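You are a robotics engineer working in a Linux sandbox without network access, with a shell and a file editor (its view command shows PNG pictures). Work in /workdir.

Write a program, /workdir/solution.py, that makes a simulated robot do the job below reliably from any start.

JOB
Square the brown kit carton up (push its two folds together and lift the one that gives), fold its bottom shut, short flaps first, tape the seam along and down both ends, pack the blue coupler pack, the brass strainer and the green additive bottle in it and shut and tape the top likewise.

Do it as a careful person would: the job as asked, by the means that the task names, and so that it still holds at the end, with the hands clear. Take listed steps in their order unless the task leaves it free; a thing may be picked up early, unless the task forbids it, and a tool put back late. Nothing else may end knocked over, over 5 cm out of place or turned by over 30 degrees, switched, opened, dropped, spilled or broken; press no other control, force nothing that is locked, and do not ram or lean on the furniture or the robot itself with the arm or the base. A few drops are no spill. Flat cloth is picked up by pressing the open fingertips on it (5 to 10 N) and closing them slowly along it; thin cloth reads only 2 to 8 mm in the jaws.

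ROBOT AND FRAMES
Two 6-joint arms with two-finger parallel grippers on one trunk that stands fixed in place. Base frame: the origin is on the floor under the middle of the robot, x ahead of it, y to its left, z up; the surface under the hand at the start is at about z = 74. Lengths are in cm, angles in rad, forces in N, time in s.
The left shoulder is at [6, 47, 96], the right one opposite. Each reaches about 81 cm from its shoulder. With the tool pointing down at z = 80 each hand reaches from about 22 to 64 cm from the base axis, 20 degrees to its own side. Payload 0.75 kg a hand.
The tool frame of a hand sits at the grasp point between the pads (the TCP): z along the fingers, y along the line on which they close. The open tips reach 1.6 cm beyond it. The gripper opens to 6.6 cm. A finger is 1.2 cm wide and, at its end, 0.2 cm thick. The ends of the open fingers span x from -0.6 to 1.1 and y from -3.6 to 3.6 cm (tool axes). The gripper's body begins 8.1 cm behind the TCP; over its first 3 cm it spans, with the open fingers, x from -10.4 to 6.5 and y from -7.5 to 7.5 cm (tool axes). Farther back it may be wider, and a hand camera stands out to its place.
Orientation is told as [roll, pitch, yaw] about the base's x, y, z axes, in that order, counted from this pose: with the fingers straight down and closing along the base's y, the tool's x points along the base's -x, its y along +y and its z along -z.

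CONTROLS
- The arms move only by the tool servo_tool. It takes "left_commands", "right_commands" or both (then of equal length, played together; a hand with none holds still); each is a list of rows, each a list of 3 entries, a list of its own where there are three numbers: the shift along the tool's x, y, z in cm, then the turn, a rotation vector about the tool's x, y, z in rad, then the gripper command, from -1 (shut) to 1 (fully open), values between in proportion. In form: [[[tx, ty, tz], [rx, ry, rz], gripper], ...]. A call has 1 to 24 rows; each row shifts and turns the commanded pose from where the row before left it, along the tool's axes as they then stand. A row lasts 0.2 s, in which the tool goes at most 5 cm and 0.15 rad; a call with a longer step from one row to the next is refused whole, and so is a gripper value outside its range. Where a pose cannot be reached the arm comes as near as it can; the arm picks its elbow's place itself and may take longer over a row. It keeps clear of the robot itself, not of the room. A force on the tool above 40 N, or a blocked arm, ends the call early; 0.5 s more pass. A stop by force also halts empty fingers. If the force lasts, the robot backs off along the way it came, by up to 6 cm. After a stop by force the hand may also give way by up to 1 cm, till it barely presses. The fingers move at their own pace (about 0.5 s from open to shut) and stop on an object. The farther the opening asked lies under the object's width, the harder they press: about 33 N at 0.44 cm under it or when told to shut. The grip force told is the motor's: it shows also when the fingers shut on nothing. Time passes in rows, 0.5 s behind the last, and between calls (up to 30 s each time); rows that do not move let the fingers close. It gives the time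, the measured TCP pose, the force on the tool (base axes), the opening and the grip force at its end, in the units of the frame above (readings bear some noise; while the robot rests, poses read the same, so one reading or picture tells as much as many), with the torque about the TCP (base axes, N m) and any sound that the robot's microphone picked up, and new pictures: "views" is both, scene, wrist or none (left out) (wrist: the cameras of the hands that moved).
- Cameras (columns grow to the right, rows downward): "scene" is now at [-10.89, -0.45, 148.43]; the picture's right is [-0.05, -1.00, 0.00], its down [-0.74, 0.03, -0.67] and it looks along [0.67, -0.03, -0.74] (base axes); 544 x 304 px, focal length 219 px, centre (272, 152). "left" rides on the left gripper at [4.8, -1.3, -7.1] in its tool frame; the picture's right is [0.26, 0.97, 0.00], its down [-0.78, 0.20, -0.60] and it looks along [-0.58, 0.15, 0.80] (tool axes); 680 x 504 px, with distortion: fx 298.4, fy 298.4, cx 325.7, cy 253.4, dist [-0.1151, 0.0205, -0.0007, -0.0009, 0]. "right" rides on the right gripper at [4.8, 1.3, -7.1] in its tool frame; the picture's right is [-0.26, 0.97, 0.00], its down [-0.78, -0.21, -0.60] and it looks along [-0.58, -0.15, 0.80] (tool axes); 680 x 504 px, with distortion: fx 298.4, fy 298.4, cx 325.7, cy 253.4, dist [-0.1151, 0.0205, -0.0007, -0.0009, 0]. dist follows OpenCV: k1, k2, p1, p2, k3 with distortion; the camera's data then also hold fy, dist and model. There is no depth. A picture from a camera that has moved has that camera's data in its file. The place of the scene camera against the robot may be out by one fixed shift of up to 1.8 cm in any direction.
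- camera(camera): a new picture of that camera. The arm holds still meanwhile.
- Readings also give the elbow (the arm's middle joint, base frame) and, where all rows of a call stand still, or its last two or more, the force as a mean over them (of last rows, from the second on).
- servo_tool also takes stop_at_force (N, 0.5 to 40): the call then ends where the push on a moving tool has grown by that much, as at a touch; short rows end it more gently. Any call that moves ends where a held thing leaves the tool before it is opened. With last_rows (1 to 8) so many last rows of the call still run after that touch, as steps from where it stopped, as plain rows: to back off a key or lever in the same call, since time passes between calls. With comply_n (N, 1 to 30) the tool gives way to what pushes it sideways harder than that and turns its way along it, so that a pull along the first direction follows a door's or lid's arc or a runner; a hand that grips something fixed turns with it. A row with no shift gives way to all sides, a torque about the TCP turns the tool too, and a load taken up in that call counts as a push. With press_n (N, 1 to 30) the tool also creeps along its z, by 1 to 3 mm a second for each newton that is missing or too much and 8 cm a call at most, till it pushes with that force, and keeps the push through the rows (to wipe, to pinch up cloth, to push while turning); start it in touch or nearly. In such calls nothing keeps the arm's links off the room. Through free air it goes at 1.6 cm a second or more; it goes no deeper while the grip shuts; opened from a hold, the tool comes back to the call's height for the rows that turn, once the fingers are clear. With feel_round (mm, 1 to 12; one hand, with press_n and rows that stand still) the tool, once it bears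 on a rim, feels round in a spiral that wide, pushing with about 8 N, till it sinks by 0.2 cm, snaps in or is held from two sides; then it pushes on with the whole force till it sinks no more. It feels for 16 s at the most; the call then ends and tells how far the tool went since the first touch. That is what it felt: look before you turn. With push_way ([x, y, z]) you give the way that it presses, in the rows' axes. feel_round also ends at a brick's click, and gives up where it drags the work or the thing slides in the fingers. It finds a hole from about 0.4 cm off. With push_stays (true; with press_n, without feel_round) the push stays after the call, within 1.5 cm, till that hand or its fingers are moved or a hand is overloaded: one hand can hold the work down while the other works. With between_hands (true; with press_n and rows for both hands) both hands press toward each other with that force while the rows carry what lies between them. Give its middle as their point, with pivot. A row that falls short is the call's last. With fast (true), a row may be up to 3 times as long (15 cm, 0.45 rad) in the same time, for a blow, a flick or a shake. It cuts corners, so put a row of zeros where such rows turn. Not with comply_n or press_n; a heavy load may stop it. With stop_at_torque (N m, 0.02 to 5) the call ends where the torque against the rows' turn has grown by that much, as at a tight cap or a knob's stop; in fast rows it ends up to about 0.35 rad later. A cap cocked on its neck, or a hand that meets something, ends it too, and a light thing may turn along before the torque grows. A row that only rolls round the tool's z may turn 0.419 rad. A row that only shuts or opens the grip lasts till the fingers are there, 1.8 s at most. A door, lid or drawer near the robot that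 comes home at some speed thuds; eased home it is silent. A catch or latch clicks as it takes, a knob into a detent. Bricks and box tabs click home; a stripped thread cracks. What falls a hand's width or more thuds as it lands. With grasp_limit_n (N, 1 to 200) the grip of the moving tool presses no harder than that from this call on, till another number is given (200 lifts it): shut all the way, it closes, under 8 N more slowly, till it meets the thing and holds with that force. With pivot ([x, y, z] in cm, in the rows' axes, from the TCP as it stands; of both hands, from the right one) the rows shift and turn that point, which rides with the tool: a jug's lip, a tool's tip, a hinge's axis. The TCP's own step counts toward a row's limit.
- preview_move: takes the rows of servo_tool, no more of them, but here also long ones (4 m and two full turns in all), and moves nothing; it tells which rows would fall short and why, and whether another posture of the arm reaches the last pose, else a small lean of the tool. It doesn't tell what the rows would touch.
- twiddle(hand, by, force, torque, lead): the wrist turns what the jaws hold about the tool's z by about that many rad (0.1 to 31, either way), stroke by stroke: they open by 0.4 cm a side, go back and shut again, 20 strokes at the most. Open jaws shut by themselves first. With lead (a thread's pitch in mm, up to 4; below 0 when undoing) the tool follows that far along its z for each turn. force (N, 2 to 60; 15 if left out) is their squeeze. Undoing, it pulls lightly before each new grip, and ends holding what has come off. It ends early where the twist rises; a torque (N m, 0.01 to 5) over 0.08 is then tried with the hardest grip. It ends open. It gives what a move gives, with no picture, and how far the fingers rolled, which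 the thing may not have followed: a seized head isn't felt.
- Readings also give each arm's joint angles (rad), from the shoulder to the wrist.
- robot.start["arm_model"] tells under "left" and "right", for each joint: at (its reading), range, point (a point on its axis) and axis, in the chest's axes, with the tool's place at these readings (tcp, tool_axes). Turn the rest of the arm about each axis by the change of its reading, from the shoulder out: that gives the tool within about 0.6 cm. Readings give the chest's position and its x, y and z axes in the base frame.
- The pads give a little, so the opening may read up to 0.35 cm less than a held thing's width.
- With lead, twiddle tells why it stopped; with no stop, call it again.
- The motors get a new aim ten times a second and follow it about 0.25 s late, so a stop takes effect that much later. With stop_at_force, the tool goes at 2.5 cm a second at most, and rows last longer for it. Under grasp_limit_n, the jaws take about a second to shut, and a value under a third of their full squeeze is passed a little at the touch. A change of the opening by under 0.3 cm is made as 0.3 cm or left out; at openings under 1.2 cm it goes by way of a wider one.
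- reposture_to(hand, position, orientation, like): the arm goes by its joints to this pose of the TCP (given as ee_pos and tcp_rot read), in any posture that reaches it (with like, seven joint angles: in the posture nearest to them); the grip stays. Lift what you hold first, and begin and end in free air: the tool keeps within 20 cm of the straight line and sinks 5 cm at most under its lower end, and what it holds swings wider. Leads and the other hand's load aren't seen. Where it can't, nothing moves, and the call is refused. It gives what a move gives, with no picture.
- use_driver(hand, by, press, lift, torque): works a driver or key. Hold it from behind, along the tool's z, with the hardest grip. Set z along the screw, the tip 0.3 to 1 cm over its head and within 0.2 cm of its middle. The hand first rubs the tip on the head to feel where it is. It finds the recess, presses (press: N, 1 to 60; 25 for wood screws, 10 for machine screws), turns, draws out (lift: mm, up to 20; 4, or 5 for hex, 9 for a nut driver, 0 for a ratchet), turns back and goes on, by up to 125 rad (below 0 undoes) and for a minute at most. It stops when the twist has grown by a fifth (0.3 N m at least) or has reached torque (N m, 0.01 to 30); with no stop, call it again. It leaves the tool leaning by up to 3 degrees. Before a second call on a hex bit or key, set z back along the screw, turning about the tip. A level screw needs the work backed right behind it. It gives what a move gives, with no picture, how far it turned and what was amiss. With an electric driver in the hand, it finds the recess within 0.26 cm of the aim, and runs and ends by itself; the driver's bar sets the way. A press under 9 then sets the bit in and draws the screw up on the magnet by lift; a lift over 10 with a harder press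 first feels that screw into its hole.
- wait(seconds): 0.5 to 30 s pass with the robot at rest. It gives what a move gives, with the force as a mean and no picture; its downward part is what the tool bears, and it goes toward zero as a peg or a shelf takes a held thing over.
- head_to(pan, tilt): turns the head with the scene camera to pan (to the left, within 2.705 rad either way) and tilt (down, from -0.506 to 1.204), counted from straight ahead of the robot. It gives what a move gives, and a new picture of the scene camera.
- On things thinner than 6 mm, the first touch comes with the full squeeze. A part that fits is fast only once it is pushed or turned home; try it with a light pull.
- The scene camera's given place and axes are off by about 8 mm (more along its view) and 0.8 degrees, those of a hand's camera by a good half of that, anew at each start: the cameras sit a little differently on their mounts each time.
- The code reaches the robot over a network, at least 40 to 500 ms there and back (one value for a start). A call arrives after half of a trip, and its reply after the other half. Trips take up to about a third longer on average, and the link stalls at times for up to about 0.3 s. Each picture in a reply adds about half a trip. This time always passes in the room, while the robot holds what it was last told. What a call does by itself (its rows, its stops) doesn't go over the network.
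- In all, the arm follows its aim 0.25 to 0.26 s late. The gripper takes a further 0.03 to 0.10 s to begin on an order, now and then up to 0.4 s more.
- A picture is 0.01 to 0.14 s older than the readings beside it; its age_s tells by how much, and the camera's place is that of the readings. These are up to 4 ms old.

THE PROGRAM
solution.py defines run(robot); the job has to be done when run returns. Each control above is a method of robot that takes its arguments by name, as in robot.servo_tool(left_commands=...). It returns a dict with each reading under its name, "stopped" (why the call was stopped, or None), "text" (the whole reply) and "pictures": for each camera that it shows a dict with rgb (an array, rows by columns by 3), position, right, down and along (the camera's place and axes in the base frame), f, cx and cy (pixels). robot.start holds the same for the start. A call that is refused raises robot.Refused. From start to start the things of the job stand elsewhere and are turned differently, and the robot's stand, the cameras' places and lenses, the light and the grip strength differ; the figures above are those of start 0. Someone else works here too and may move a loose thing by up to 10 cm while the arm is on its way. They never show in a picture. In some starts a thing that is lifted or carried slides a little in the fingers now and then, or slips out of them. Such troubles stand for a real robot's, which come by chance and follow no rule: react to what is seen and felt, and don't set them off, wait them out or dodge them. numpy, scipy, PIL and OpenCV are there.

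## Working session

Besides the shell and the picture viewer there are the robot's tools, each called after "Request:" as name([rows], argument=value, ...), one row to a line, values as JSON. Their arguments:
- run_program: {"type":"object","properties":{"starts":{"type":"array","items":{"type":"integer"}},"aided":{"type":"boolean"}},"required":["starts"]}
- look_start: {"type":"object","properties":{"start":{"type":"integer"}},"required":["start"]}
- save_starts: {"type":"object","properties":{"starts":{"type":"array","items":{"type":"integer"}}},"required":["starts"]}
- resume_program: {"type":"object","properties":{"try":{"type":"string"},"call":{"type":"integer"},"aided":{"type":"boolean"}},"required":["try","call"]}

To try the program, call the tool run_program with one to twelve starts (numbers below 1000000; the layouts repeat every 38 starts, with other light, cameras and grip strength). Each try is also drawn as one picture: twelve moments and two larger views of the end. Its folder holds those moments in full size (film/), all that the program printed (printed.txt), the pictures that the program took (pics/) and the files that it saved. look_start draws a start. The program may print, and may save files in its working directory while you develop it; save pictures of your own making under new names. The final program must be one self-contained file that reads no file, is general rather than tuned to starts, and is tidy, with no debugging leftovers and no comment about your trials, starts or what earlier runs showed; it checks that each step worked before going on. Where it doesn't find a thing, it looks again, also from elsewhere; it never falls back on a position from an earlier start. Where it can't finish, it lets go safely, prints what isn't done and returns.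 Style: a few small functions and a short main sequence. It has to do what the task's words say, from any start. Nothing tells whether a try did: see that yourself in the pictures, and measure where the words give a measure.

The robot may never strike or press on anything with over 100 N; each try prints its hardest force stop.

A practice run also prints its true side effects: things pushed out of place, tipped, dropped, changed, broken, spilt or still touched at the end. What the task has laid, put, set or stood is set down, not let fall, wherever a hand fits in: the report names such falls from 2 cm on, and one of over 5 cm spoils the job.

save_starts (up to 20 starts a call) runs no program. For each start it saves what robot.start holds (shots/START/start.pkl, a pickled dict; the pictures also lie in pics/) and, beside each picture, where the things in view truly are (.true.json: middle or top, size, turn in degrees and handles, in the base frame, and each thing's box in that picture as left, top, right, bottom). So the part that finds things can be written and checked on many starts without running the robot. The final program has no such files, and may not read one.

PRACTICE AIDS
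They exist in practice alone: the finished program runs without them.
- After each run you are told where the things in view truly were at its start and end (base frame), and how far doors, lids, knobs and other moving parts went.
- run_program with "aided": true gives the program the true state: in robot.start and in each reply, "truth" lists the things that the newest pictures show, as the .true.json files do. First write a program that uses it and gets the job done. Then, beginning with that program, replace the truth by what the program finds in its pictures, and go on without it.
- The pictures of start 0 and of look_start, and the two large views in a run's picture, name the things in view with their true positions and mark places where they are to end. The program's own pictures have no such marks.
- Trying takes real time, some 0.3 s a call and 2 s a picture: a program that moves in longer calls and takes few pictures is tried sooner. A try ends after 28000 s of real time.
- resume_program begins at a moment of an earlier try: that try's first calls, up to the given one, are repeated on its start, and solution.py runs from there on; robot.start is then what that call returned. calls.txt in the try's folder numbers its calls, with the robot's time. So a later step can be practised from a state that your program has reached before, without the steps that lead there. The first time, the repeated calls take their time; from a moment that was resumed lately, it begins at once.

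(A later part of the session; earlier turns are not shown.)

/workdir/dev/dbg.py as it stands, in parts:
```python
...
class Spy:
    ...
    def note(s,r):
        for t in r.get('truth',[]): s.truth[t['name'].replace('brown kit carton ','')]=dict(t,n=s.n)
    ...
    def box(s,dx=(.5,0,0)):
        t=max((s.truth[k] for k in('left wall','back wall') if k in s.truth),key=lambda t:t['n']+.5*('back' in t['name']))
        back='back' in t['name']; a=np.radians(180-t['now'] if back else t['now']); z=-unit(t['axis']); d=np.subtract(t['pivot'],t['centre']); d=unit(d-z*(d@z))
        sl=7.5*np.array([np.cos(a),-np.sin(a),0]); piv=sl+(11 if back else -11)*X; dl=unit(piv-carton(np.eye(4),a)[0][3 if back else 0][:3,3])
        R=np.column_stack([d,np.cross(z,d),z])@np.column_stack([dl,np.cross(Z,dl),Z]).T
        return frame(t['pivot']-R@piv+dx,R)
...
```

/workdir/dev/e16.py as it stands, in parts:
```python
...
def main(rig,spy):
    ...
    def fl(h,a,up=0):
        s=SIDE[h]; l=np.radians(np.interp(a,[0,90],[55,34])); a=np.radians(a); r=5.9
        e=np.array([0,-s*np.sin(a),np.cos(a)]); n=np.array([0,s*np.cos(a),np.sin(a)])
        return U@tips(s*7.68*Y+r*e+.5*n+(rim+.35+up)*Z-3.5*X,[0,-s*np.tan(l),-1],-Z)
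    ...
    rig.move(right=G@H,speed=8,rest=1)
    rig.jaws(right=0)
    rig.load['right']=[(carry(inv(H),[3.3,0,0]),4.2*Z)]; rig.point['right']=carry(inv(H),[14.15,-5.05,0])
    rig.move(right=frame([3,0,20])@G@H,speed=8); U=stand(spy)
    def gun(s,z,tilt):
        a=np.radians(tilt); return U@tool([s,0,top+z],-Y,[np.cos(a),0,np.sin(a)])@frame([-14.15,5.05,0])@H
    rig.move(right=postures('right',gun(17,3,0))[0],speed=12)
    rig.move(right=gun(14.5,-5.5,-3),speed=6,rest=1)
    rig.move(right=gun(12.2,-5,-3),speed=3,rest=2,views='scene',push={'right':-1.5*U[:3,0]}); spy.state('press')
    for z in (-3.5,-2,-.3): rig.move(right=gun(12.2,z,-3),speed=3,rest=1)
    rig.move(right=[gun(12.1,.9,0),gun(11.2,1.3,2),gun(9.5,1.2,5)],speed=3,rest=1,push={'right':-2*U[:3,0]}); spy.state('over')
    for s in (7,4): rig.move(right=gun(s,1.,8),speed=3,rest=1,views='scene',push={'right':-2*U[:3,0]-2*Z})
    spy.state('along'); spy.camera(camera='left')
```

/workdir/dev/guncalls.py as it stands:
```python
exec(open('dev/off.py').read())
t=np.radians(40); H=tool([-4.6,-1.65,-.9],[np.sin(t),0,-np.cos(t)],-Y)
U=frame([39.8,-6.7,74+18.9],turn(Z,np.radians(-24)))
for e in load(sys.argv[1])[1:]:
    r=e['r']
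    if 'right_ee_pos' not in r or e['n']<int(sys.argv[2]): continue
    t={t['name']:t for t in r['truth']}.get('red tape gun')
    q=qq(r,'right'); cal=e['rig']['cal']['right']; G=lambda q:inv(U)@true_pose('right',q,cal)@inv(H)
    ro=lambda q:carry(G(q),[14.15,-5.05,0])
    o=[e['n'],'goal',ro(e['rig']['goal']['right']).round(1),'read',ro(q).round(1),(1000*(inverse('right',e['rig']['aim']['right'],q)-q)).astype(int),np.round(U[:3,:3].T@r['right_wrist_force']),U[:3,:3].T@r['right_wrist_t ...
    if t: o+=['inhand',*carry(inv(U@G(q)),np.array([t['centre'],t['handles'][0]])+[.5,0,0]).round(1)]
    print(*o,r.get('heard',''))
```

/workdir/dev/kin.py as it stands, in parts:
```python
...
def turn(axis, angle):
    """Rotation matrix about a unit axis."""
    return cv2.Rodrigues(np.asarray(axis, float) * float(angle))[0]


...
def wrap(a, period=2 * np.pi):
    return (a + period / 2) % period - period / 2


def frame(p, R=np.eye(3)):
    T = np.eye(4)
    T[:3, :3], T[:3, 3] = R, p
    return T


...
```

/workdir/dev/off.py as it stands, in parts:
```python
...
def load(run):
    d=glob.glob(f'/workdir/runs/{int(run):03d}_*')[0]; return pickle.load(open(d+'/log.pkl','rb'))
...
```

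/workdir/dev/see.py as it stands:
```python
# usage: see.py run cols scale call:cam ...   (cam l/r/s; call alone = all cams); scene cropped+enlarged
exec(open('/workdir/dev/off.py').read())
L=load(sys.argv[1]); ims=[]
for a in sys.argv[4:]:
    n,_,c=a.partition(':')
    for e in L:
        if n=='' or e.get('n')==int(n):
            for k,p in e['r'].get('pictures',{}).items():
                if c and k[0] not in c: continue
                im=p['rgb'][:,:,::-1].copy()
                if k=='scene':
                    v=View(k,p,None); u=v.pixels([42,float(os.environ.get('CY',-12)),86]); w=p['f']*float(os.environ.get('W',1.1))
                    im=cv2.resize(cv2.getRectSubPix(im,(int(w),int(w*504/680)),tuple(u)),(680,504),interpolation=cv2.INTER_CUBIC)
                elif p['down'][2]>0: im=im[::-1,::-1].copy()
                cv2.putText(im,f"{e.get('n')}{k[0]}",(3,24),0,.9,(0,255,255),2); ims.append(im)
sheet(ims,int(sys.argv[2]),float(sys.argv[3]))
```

Request:
resume_program(try="036_start19", call=101, aided=true)

```text
start 19: the program ran to its end; ended at 272 s after 25 calls; force stops 0; side effects: kit carton back bottom is still touched; kit gun is still touched; picture: runs/041_start19/film.png
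truly, at the start (base frame, cm): brown kit carton middle [40.0, -7.5, 74.2], turned -90.0 degrees; blue coupler pack middle [53.9, 27.3, 75.7], turned -37.0 degrees; brown kit carton inside top [35.0, -7.5, 81.8], turned -90.0 degrees; brass strainer middle [57.4, 8.2, 75.2], turned 121.0 degrees; green additive bottle middle [30.4, 18.5, 77.9], turned 127.0 degrees; brown kit carton left bottom flap middle [31.0, -4.0, 74.8], turned to 0.0 degrees (shut 90.0, open 0.0); brown kit carton front bottom flap middle [30.6, -7.5, 74.2], turned to 0.0 degrees (shut 90.0, open 0.0); brown kit carton back bottom flap middle [30.6, -22.5, 75.1], turned to 0.0 degrees (shut 90.0, open 0.0); brown kit carton left wall middle [40.0, -4.0, 74.8], turned to 2.0 degrees (shut 90.0, open 0.0); brown kit carton back wall middle [40.0, -22.5, 75.1], turned to 178.0 degrees (shut 90.0, open 0.0); brown kit carton left top flap middle [49.0, -4.0, 74.8], turned to 0.0 degrees (shut 90.0, open 0.0); brown kit carton front top flap middle [49.4, -7.5, 74.2], turned to 0.0 degrees (shut 90.0, open 0.0); brown kit carton back top flap middle [49.4, -22.5, 75.1], turned to 0.0 degrees (shut 90.0, open 0.0)
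truly, at the end (base frame, cm): brown kit carton middle [34.5, -15.5, 87.1], turned -35.0 degrees; blue coupler pack middle [53.9, 27.3, 75.7], turned -37.0 degrees; brown kit carton inside top [39.0, -9.2, 92.1], turned -35.0 degrees; brass strainer middle [57.4, 8.2, 75.2], turned 121.0 degrees; green additive bottle middle [27.7, 21.8, 77.9], turned 117.0 degrees; brown kit carton left bottom flap middle [33.0, -4.9, 92.1], turned to 93.3 degrees (shut 90.0, open 0.0); red tape gun middle [45.0, -13.2, 108.7], turned -21.0 degrees; brown kit carton back bottom flap middle [41.2, -6.1, 92.7], turned to 90.5 degrees (shut 90.0, open 0.0); brown kit carton left wall middle [29.9, -2.7, 87.1], turned to 89.8 degrees (shut 90.0, open 0.0); brown kit carton front bottom flap middle [36.2, -13.2, 95.3], turned to 48.0 degrees (shut 90.0, open 0.0); brown kit carton back wall middle [43.4, -3.0, 87.1], turned to 90.2 degrees (shut 90.0, open 0.0); brown kit carton right bottom flap middle [45.0, -13.5, 92.1], turned to 93.7 degrees (shut 90.0, open 0.0); brown kit carton left top flap middle [29.9, -2.7, 78.2], turned to -0.2 degrees (shut 90.0, open 0.0); brown kit carton right wall middle [48.1, -15.7, 87.1], turned to 89.8 degrees (shut 90.0, open 0.0); brown kit carton front top flap middle [34.6, -15.4, 77.8], turned to 1.5 degrees (shut 90.0, open 0.0)
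truly, parts that move: brown kit carton left bottom flap turns from 90 (shut) to 0 (open) degrees: 0 at the start, 0 to 93.5 on the way, 93.3 at the end; brown kit carton front bottom flap turns from 90 (shut) to 0 (open) degrees: 0 at the start, 0 to 90.4 on the way, 48 at the end; brown kit carton back bottom flap turns from 90 (shut) to 0 (open) degrees: 0 at the start, 0 to 90.5 on the way, 90.5 at the end; brown kit carton left wall turns from 90 (shut) to 0 (open) degrees: 2 at the start, 2 to 92.4 on the way, 89.8 at the end; brown kit carton back wall turns from 90 (shut) to 0 (open) degrees: 178 at the start, 87.6 to 178 on the way, 90.2 at the end; brown kit carton left top flap turns from 90 (shut) to 0 (open) degrees: 0 at the start, -0.2 to 0 on the way, -0.2 at the end; brown kit carton front top flap turns from 90 (shut) to 0 (open) degrees: 0 at the start, -1.4 to 2.4 on the way, 1.5 at the end; brown kit carton back top flap turns from 90 (shut) to 0 (open) degrees: 0 at the start, -1 to 2.3 on the way, -0.5 at the end
108 swing bab=78 bat=1 frb=88 leb=93 lew=87 rib=94 riw=87 ton[37.8, -14.5, 87.1] y-28 t90 |l [37.3 -2.6 96. ] e[2.5 1.5 1.3] F[ 9. 14.  7.] w6.60 |r [34.2 -7.4 94.8] e[ 0.7 -0.6  0.1] F[ -7. -19.   2.] w6.60
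110 held bab=82 bat=-1 frb=50 frt=2 leb=93 lew=90 rib=93 riw=90 ton[35.4, -15.7, 87.1] y-33 t90 |l [35.1 -3.7 95.2] e[0.3 0.4 0.5] F[ 1. -0.  7.] w6.60 |r [ 33.5  -6.8 102.7] e[ 0. -0.  0.] F[-0. -1. -3.] w6.60
119 press bab=89 frb=50 frt=1 gun[54.3, -19.9, 101.6] y125 t91 leb=93 lew=91 rib=93 riw=91 ton[35.0, -15.7, 87.1] y-35 t90 |l [34.8 -3.7 94.8] e[0.  0.4 0.1] F[ 1. -1.  7.] w6.60 |r [ 54.1 -18.3 106.3] e[ 0.2 -0.1 -0.2] F[ 6.  2. -3.] w2.17
123 over bab=90 frb=50 frt=1 gun[50.2, -16.8, 108.5] y-13 t92 leb=93 lew=89 rib=93 riw=89 ton[34.5, -15.5, 87.1] y-35 t90 |l [34.8 -3.7 94.8] e[-0.   0.4  0.1] F[3. 0. 6.] w6.60 |r [ 49.5 -14.8 113. ] e[-0.   0.3 -0. ] F[ 5.  3. -2.] w2.17
125 along bab=90 frb=48 frt=1 gun[45.0, -13.2, 108.7] y-21 t92 leb=93 lew=89 rib=93 riw=89 ton[34.5, -15.5, 87.1] y-35 t90 |l [34.8 -3.7 94.8] e[-0.   0.4  0.1] F[2. 0. 7.] w6.60 |r [ 44.1 -11.2 113. ] e[-0.1  0.2  0.1] F[4. 2. 1.] w2.17
```

```bash
cd /workdir; python3 dev/guncalls.py 41 114; CY=-5 W=.7 python3 dev/see.py 41 2 0.8 :
```

```text
114 goal [ 34.6 -36.3 -16. ] read [ 34.8 -36.4 -15.8] [ 5  0 -6 12  2 -3] [-4. -0.  6.] [-0.21  0.22  0.05] inhand [-0.1  0.1 -0.1] [-9.3 -1.7 -0. ] 
115 goal [ 37.3 -35.    4. ] read [ 37.5 -35.4   4.1] [ 12 -33 -23 -13   1  25] [ 0.  0. -7.] [-0.23  0.12 -0.08] inhand [ 0.1 -0.1 -0. ] [-9.3 -1.9  0.1] 
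116 goal [15.3 -4.9  6.4] read [15.4 -4.8  6.8] [  6 -10 -20   7  -2  -1] [-4. -3. -6.] [ 0.01 -0.18 -0.05] inhand [-0.1  0.1  0. ] [-9.4 -1.6  0.1] 
117 goal [17.8 -4.5  3.6] read [17.7 -4.4  4. ] [  3  -8 -24   6   0 -12] [-5. -4. -7.] [ 0.1   0.04 -0.04] inhand [0.1 0.2 0. ] [-9.3 -1.5  0.2] 
118 goal [15.3 -5.2 -5.5] read [15.6 -5.2 -5.2] [  6 -15   4  10 -16  -4] [ 1.  1. -2.] [-0.01  0.13  0.05] inhand [0.1 0.2 0.1] [-9.3 -1.6  0.2] 
119 goal [13.1 -4.8 -5. ] read [13.2 -4.8 -5.2] [ 10 -55   2  12 -12  12] [ 5.  4. -3.] [-0.04 -0.06  0.08] inhand [-0.   0.1  0. ] [-9.4 -1.6  0.2] 
120 goal [13.1 -4.8 -3.5] read [12.9 -4.8 -3.7] [  7 -54 -16  12  -2   7] [ 1. -0. -7.] [ 0.07 -0.12 -0.03] inhand [-0.1  0.1  0.1] [-9.4 -1.6  0.2] 
121 goal [13.1 -4.8 -2. ] read [12.9 -4.7 -2.2] [  7 -56 -15   9  -4  12] [ 2.  0. -8.] [ 0.07 -0.16 -0.06] inhand [-0.1  0.1  0. ] [-9.4 -1.7  0.2] 
122 goal [13.1 -4.8 -0.3] read [13.  -4.6 -0.3] [  7 -55 -11   7  -5  13] [ 1.  0. -6.] [ 0.08 -0.06 -0.03] inhand [ 0.   0.1 -0. ] [-9.3 -1.7  0.2] 
123 goal [10.4 -4.3  1.2] read [ 9.9 -3.8  1.2] [  8 -50  -2  -6 -10   8] [ 3.  5. -2.] [-0.04  0.19  0.07] inhand [0.1 0.2 0.1] [-9.3 -1.7  0.3] 
124 goal [ 8.  -3.8  1. ] read [ 7.3 -3.3  1.1] [  9 -42   2  -9 -12   4] [ 4.  5. -0.] [-0.11  0.22  0.03] inhand [-0.   0.2 -0. ] [-9.3 -1.6  0.2] 
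125 goal [ 5.  -3.2  1. ] read [ 4.4 -2.8  1.1] [ 10 -40   0 -13 -10  13] [2. 3. 1.] [-0.07  0.15  0.02] inhand [-0.   0.1 -0. ] [-9.3 -1.7  0.2] 
```

View /workdir/tmp/a.png

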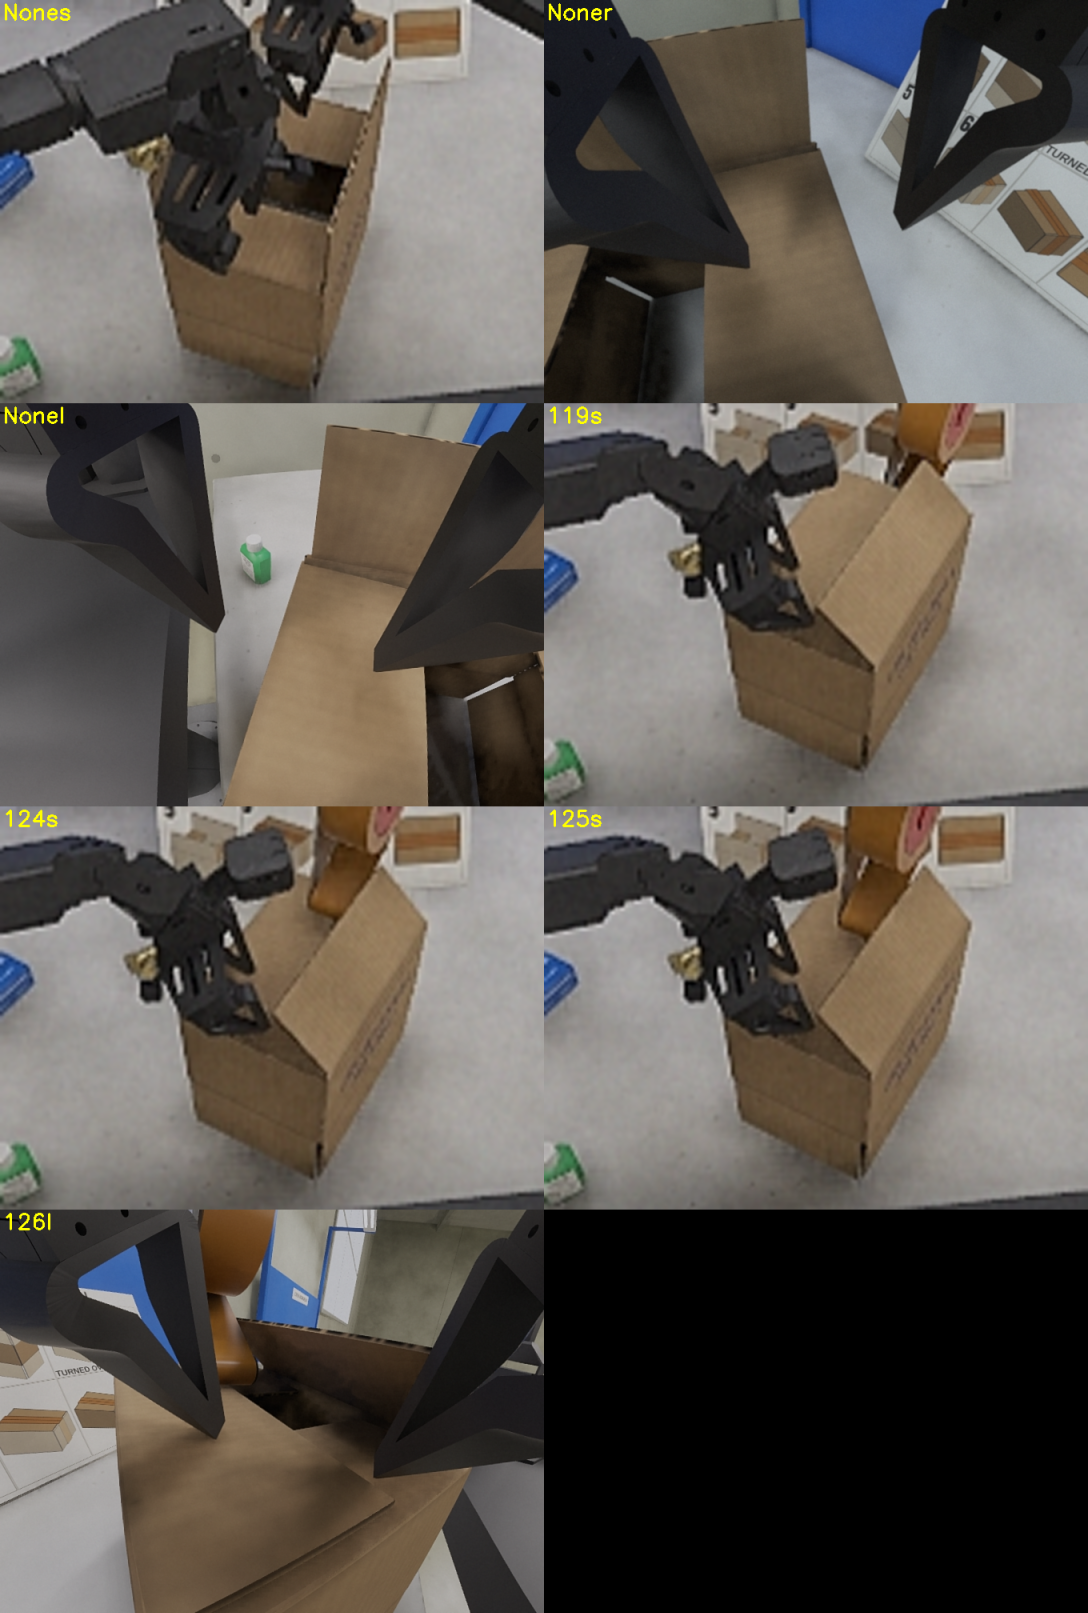

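```bash
cd /workdir; python3 - <<'E'
s=open('dev/e16.py').read()
s=s.replace("[55,34])); a=np.radians(a); r=5.9","[55,36 if s>0 else 54])); a=np.radians(a); r=5.9 if s>0 else 5.3")
s=s.replace("push={'right':-1.5*U[:3,0]}","push={'right':-3.5*U[:3,0]}")
open('dev/e16.py','w').write(s)
s=open('dev/guncalls.py').read()
s=s.replace("U=frame([39.8,-6.7,74+18.9],turn(Z,np.radians(-24)))","exec(open('dev/dbg.py').read())\nclass R: start=load(sys.argv[1])[0]['r']; Refused=0\nspy=Spy(R)")
s=s.replace("    r=e['r']\n","    r=e['r']; spy.n=e['n']; spy.note(r); T=spy.box(); U=frame(T[:3,3]+5.73*Z,turn(Z,wrap(np.arctan2(T[1,0],T[0,0])+.8,np.pi)-.8))\n")
open('dev/guncalls.py','w').write(s)
s=open('dev/see.py').read()
s=s.replace("if n=='' or e.get('n')==int(n):","if 'n' in e and (n=='' or e['n']==int(n)):")
open('dev/see.py','w').write(s)
E
./mk -r 36 101 e16 | tail -8
```

```text
resume runs/036_start19 101
dry ok
```

Request:
resume_program(try="036_start19", call=101, aided=true)

```text
start 19: the program ran to its end; ended at 273 s after 25 calls; force stops 0; side effects: kit carton back bottom is still touched; kit carton front bottom is still touched; kit gun is still touched; picture: runs/042_start19/film.png
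truly, at the start (base frame, cm): brown kit carton middle [40.0, -7.5, 74.2], turned -90.0 degrees; blue coupler pack middle [53.9, 27.3, 75.7], turned -37.0 degrees; brown kit carton inside top [35.0, -7.5, 81.8], turned -90.0 degrees; brass strainer middle [57.4, 8.2, 75.2], turned 121.0 degrees; green additive bottle middle [30.4, 18.5, 77.9], turned 127.0 degrees; brown kit carton left bottom flap middle [31.0, -4.0, 74.8], turned to 0.0 degrees (shut 90.0, open 0.0); brown kit carton front bottom flap middle [30.6, -7.5, 74.2], turned to 0.0 degrees (shut 90.0, open 0.0); brown kit carton back bottom flap middle [30.6, -22.5, 75.1], turned to 0.0 degrees (shut 90.0, open 0.0); brown kit carton left wall middle [40.0, -4.0, 74.8], turned to 2.0 degrees (shut 90.0, open 0.0); brown kit carton back wall middle [40.0, -22.5, 75.1], turned to 178.0 degrees (shut 90.0, open 0.0); brown kit carton left top flap middle [49.0, -4.0, 74.8], turned to 0.0 degrees (shut 90.0, open 0.0); brown kit carton front top flap middle [49.4, -7.5, 74.2], turned to 0.0 degrees (shut 90.0, open 0.0); brown kit carton back top flap middle [49.4, -22.5, 75.1], turned to 0.0 degrees (shut 90.0, open 0.0)
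truly, at the end (base frame, cm): brown kit carton middle [37.0, -14.2, 87.1], turned -27.0 degrees; blue coupler pack middle [53.9, 27.3, 75.7], turned -37.0 degrees; brown kit carton inside top [40.5, -7.4, 92.1], turned -27.0 degrees; brass strainer middle [57.4, 8.2, 75.2], turned 121.0 degrees; green additive bottle middle [27.7, 21.8, 77.9], turned 117.0 degrees; brown kit carton left bottom flap middle [34.1, -4.3, 92.1], turned to 93.4 degrees (shut 90.0, open 0.0); red tape gun middle [47.3, -10.4, 108.8], turned 22.0 degrees; brown kit carton left wall middle [30.8, -2.4, 87.1], turned to 87.4 degrees (shut 90.0, open 0.0); brown kit carton back bottom flap middle [42.8, -4.2, 92.7], turned to 90.4 degrees (shut 90.0, open 0.0); brown kit carton front bottom flap middle [38.7, -10.8, 92.7], turned to 90.4 degrees (shut 90.0, open 0.0); brown kit carton back wall middle [44.6, -0.8, 87.1], turned to 92.6 degrees (shut 90.0, open 0.0); brown kit carton left top flap middle [30.8, -2.4, 78.2], turned to -0.2 degrees (shut 90.0, open 0.0); brown kit carton front top flap middle [37.0, -14.1, 77.8], turned to 1.3 degrees (shut 90.0, open 0.0); leaflet middle [77.9, -15.0, 87.3], turned -90.0 degrees
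truly, parts that move: brown kit carton left bottom flap turns from 90 (shut) to 0 (open) degrees: 0 at the start, 0 to 93.5 on the way, 93.4 at the end; brown kit carton front bottom flap turns from 90 (shut) to 0 (open) degrees: 0 at the start, 0 to 90.4 on the way, 90.4 at the end; brown kit carton back bottom flap turns from 90 (shut) to 0 (open) degrees: 0 at the start, 0 to 90.4 on the way, 90.4 at the end; brown kit carton left wall turns from 90 (shut) to 0 (open) degrees: 2 at the start, 2 to 87.5 on the way, 87.4 at the end; brown kit carton back wall turns from 90 (shut) to 0 (open) degrees: 178 at the start, 92.5 to 178 on the way, 92.6 at the end; brown kit carton left top flap turns from 90 (shut) to 0 (open) degrees: 0 at the start, -0.2 to 0 on the way, -0.2 at the end; brown kit carton front top flap turns from 90 (shut) to 0 (open) degrees: 0 at the start, 0 to 2.1 on the way, 1.3 at the end; brown kit carton back top flap turns from 90 (shut) to 0 (open) degrees: 0 at the start, -0.6 to 0.9 on the way, 0.2 at the end
108 swing bab=89 frb=90 frt=1 leb=93 lew=87 rib=94 riw=87 ton[37.3, -14.4, 87.1] y-28 t90 |l [35.1 -3.9 94.8] e[0.3 0.2 0.2] F[ 6. -5.  4.] w6.60 |r [33.  -7.7 94.4] e[-0.   0.1  0.1] F[ 0.  0. 10.] w6.60
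110 held bab=90 frb=90 frt=1 leb=93 lew=87 rib=94 riw=87 ton[37.2, -14.4, 87.2] y-27 t90 |l [35.  -3.8 94.8] e[0.3 0.2 0.2] F[ 5. -3. 12.] w6.58 |r [ 32.9  -7.8 102.4] e[-0.1 -0.1 -0. ] F[ 0.  0. -3.] w6.60
119 press bab=90 frb=90 frt=1 gun[57.4, -15.8, 101.1] y85 t98 leb=93 lew=87 rib=94 riw=87 ton[37.0, -14.2, 87.2] y-27 t90 |l [34.8 -3.6 94.8] e[0.  0.4 0.1] F[1. 1. 7.] w6.58 |r [ 56.9 -14.7 106. ] e[ 0.2 -0.2 -0.5] F[ 9.  2. -5.] w2.17
123 over bab=90 frb=90 frt=1 gun[52.8, -13.2, 108.6] y35 t99 leb=93 lew=87 rib=94 riw=87 ton[37.0, -14.2, 87.1] y-27 t90 |l [34.8 -3.6 94.8] e[0.  0.4 0.1] F[ 2. -1.  8.] w6.58 |r [ 51.7 -11.8 113.2] e[-0.2  0.3  0.2] F[6. 3. 1.] w2.17
125 along bab=90 frb=90 frt=1 gun[47.3, -10.4, 108.8] y22 t99 leb=93 lew=87 rib=94 riw=87 ton[37.0, -14.2, 87.1] y-27 t90 |l [34.8 -3.6 94.8] e[0.  0.4 0.1] F[ 2. -2.  8.] w6.58 |r [ 46.   -8.9 113.4] e[-0.2  0.1  0.4] F[5. 3. 2.] w2.17
```

```bash
cd /workdir; python3 dev/guncalls.py 42 118; CY=-5 W=.7 python3 dev/see.py 42 2 0.8 125 126
```

```text
118 goal [14.7  0.1 -5.6] read [14.7  0.  -6. ] [  3 -60  -4  13 -10  -6] [ 5.  5. -3.] [-0.07  0.1   0.08] inhand [ 0.1  0.2 -0.3] [-9.1 -1.6  1. ] 
119 goal [12.4  0.  -5. ] read [12.4 -0.1 -5.4] [ 20 -56  -7  12   0  34] [ 8.  6. -5.] [-0.02 -0.56 -0.05] inhand [ 0.2  0.1 -0.4] [-9.1 -1.7  0.9] 
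120 goal [12.5 -0.1 -3.5] read [12.4 -0.2 -3.9] [ 17 -55 -23  20   8  30] [ 3. -0. -8.] [ 0.07 -0.65 -0.15] inhand [ 0.2  0.1 -0.4] [-9.1 -1.7  0.9] 
121 goal [12.5 -0.1 -2. ] read [12.3 -0.2 -2.1] [ 15 -39 -14  24   1  21] [ 1. -3. -8.] [ 0.06 -0.55 -0.14] inhand [ 0.1  0.1 -0.3] [-9.1 -1.7  1. ] 
122 goal [12.5 -0.1 -0.3] read [12.3  0.  -0.4] [ 15 -16 -27  14  11  33] [-0. -3. -7.] [ 0.06 -0.58 -0.12] inhand [ 0.2  0.2 -0.3] [-9.1 -1.7  0.9] 
123 goal [ 9.8 -0.1  1.3] read [9.  0.3 1.5] [  6 -46  -6   0  -7  -2] [4. 6. 1.] [-0.03  0.15  0.1 ] inhand [ 0.2  0.2 -0.3] [-9.1 -1.7  1. ] 
124 goal [ 7.3 -0.1  1.1] read [6.6 0.2 1.5] [  8 -38   1   0 -11  -3] [3. 6. 1.] [-0.05  0.16  0.03] inhand [ 0.2  0.1 -0.3] [-9.  -1.8  0.9] 
125 goal [ 4.3 -0.1  1.1] read [3.7 0.2 1.5] [  8 -36   0  -4  -9   3] [3. 5. 2.] [-0.06  0.07  0.02] inhand [ 0.2  0.1 -0.4] [-9.  -1.7  0.9] 
```

View /workdir/tmp/a.png

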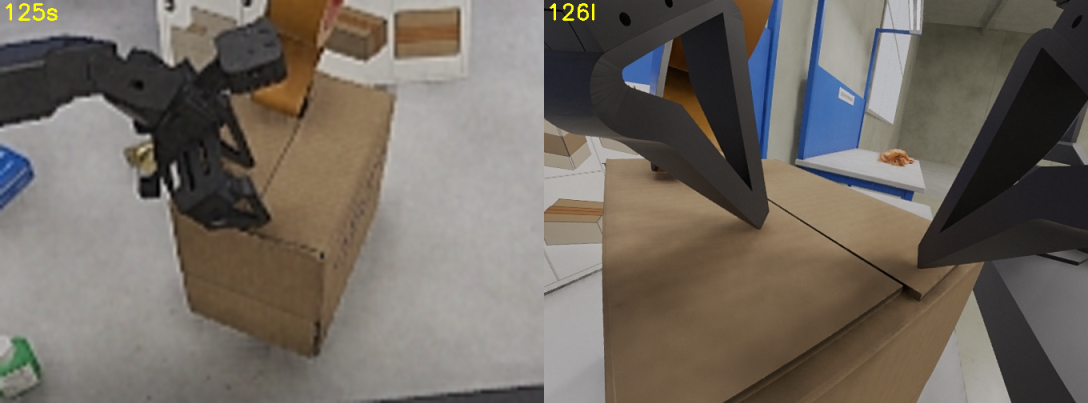

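```bash
cd /workdir && ls -la dev && wc -l dev/*.py && cat mk
```

```text
total 140
drwxr-xr-x 2 agent agent 4096 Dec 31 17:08 .
drwxr-xr-x 9 agent agent 4096 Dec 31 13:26 ..
-rw-r--r-- 1 agent agent   16 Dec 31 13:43 BASE
-rw-r--r-- 1 agent agent 3484 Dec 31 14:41 cal.py
-rw-r--r-- 1 agent agent  564 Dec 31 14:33 calls.py
-rw-r--r-- 1 agent agent 2753 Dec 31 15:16 dbg.py
-rw-r--r-- 1 agent agent 2084 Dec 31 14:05 dry.py
-rw-r--r-- 1 agent agent 1918 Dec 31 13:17 e1.py
-rw-r--r-- 1 agent agent  927 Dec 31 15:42 e10.py
-rw-r--r-- 1 agent agent 1483 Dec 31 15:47 e11.py
-rw-r--r-- 1 agent agent 1385 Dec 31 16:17 e12.py
-rw-r--r-- 1 agent agent  889 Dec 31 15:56 e13.py
-rw-r--r-- 1 agent agent 1926 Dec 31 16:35 e14.py
-rw-r--r-- 1 agent agent 1673 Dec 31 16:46 e15.py
-rw-r--r-- 1 agent agent 2401 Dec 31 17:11 e16.py
-rw-r--r-- 1 agent agent  806 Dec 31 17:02 e17.py
-rw-r--r-- 1 agent agent 1223 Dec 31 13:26 e2.py
-rw-r--r-- 1 agent agent 1525 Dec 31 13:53 e3.py
-rw-r--r-- 1 agent agent  872 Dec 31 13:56 e4.py
-rw-r--r-- 1 agent agent 1142 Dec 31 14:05 e5.py
-rw-r--r-- 1 agent agent 2039 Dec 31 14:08 e6.py
-rw-r--r-- 1 agent agent 1611 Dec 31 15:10 e7.py
-rw-r--r-- 1 agent agent 1760 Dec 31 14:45 e8.py
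-rw-r--r-- 1 agent agent 2226 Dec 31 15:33 e9.py
-rw-r--r-- 1 agent agent  996 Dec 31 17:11 guncalls.py
-rw-r--r-- 1 agent agent 3469 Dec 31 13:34 kin.py
-rw-r--r-- 1 agent agent  810 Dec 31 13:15 mont.py
-rw-r--r-- 1 agent agent 8976 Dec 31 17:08 mot.py
-rw-r--r-- 1 agent agent 1833 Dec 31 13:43 off.py
-rw-r--r-- 1 agent agent  939 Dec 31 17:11 see.py
-rw-r--r-- 1 agent agent 8241 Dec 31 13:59 vis.py
   69 dev/cal.py
   10 dev/calls.py
   43 dev/dbg.py
   35 dev/dry.py
   39 dev/e1.py
   15 dev/e10.py
   19 dev/e11.py
   19 dev/e12.py
   15 dev/e13.py
   28 dev/e14.py
   25 dev/e15.py
   35 dev/e16.py
   14 dev/e17.py
   19 dev/e2.py
   24 dev/e3.py
   14 dev/e4.py
   16 dev/e5.py
   31 dev/e6.py
   24 dev/e7.py
   24 dev/e8.py
   29 dev/e9.py
   14 dev/guncalls.py
  102 dev/kin.py
   16 dev/mont.py
  176 dev/mot.py
   32 dev/off.py
   16 dev/see.py
  172 dev/vis.py
 1075 total
#!/usr/bin/env python3
import sys,glob,pickle,base64,py_compile,os
os.chdir('/workdir'); a=sys.argv[1:]; res='RESUME=None\n'
if a and a[0]=='-r':
    d=glob.glob('runs/%03d_*'%int(a[1]))[0]; n=int(a[2]); a=a[3:]
    e=[e for e in pickle.load(open(d+'/log.pkl','rb')) if e.get('n')==n][0]
    res='RESUME=%r\n'%base64.b64encode(pickle.dumps((n,e['rig']))); print('resume',d,n)
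base=open('dev/BASE').read().split()
open('solution.py','w').write(''.join(open(f'dev/{f}.py').read() for f in base+a)+res+open('dev/dbg.py').read())
py_compile.compile('solution.py',doraise=True)
if sys.argv[1:2]==['-r'] and not os.environ.get('NODRY'): sys.stdout.flush(); os.system('python3 dev/dry.py %s %s | tail -25'%tuple(sys.argv[2:4]))
```

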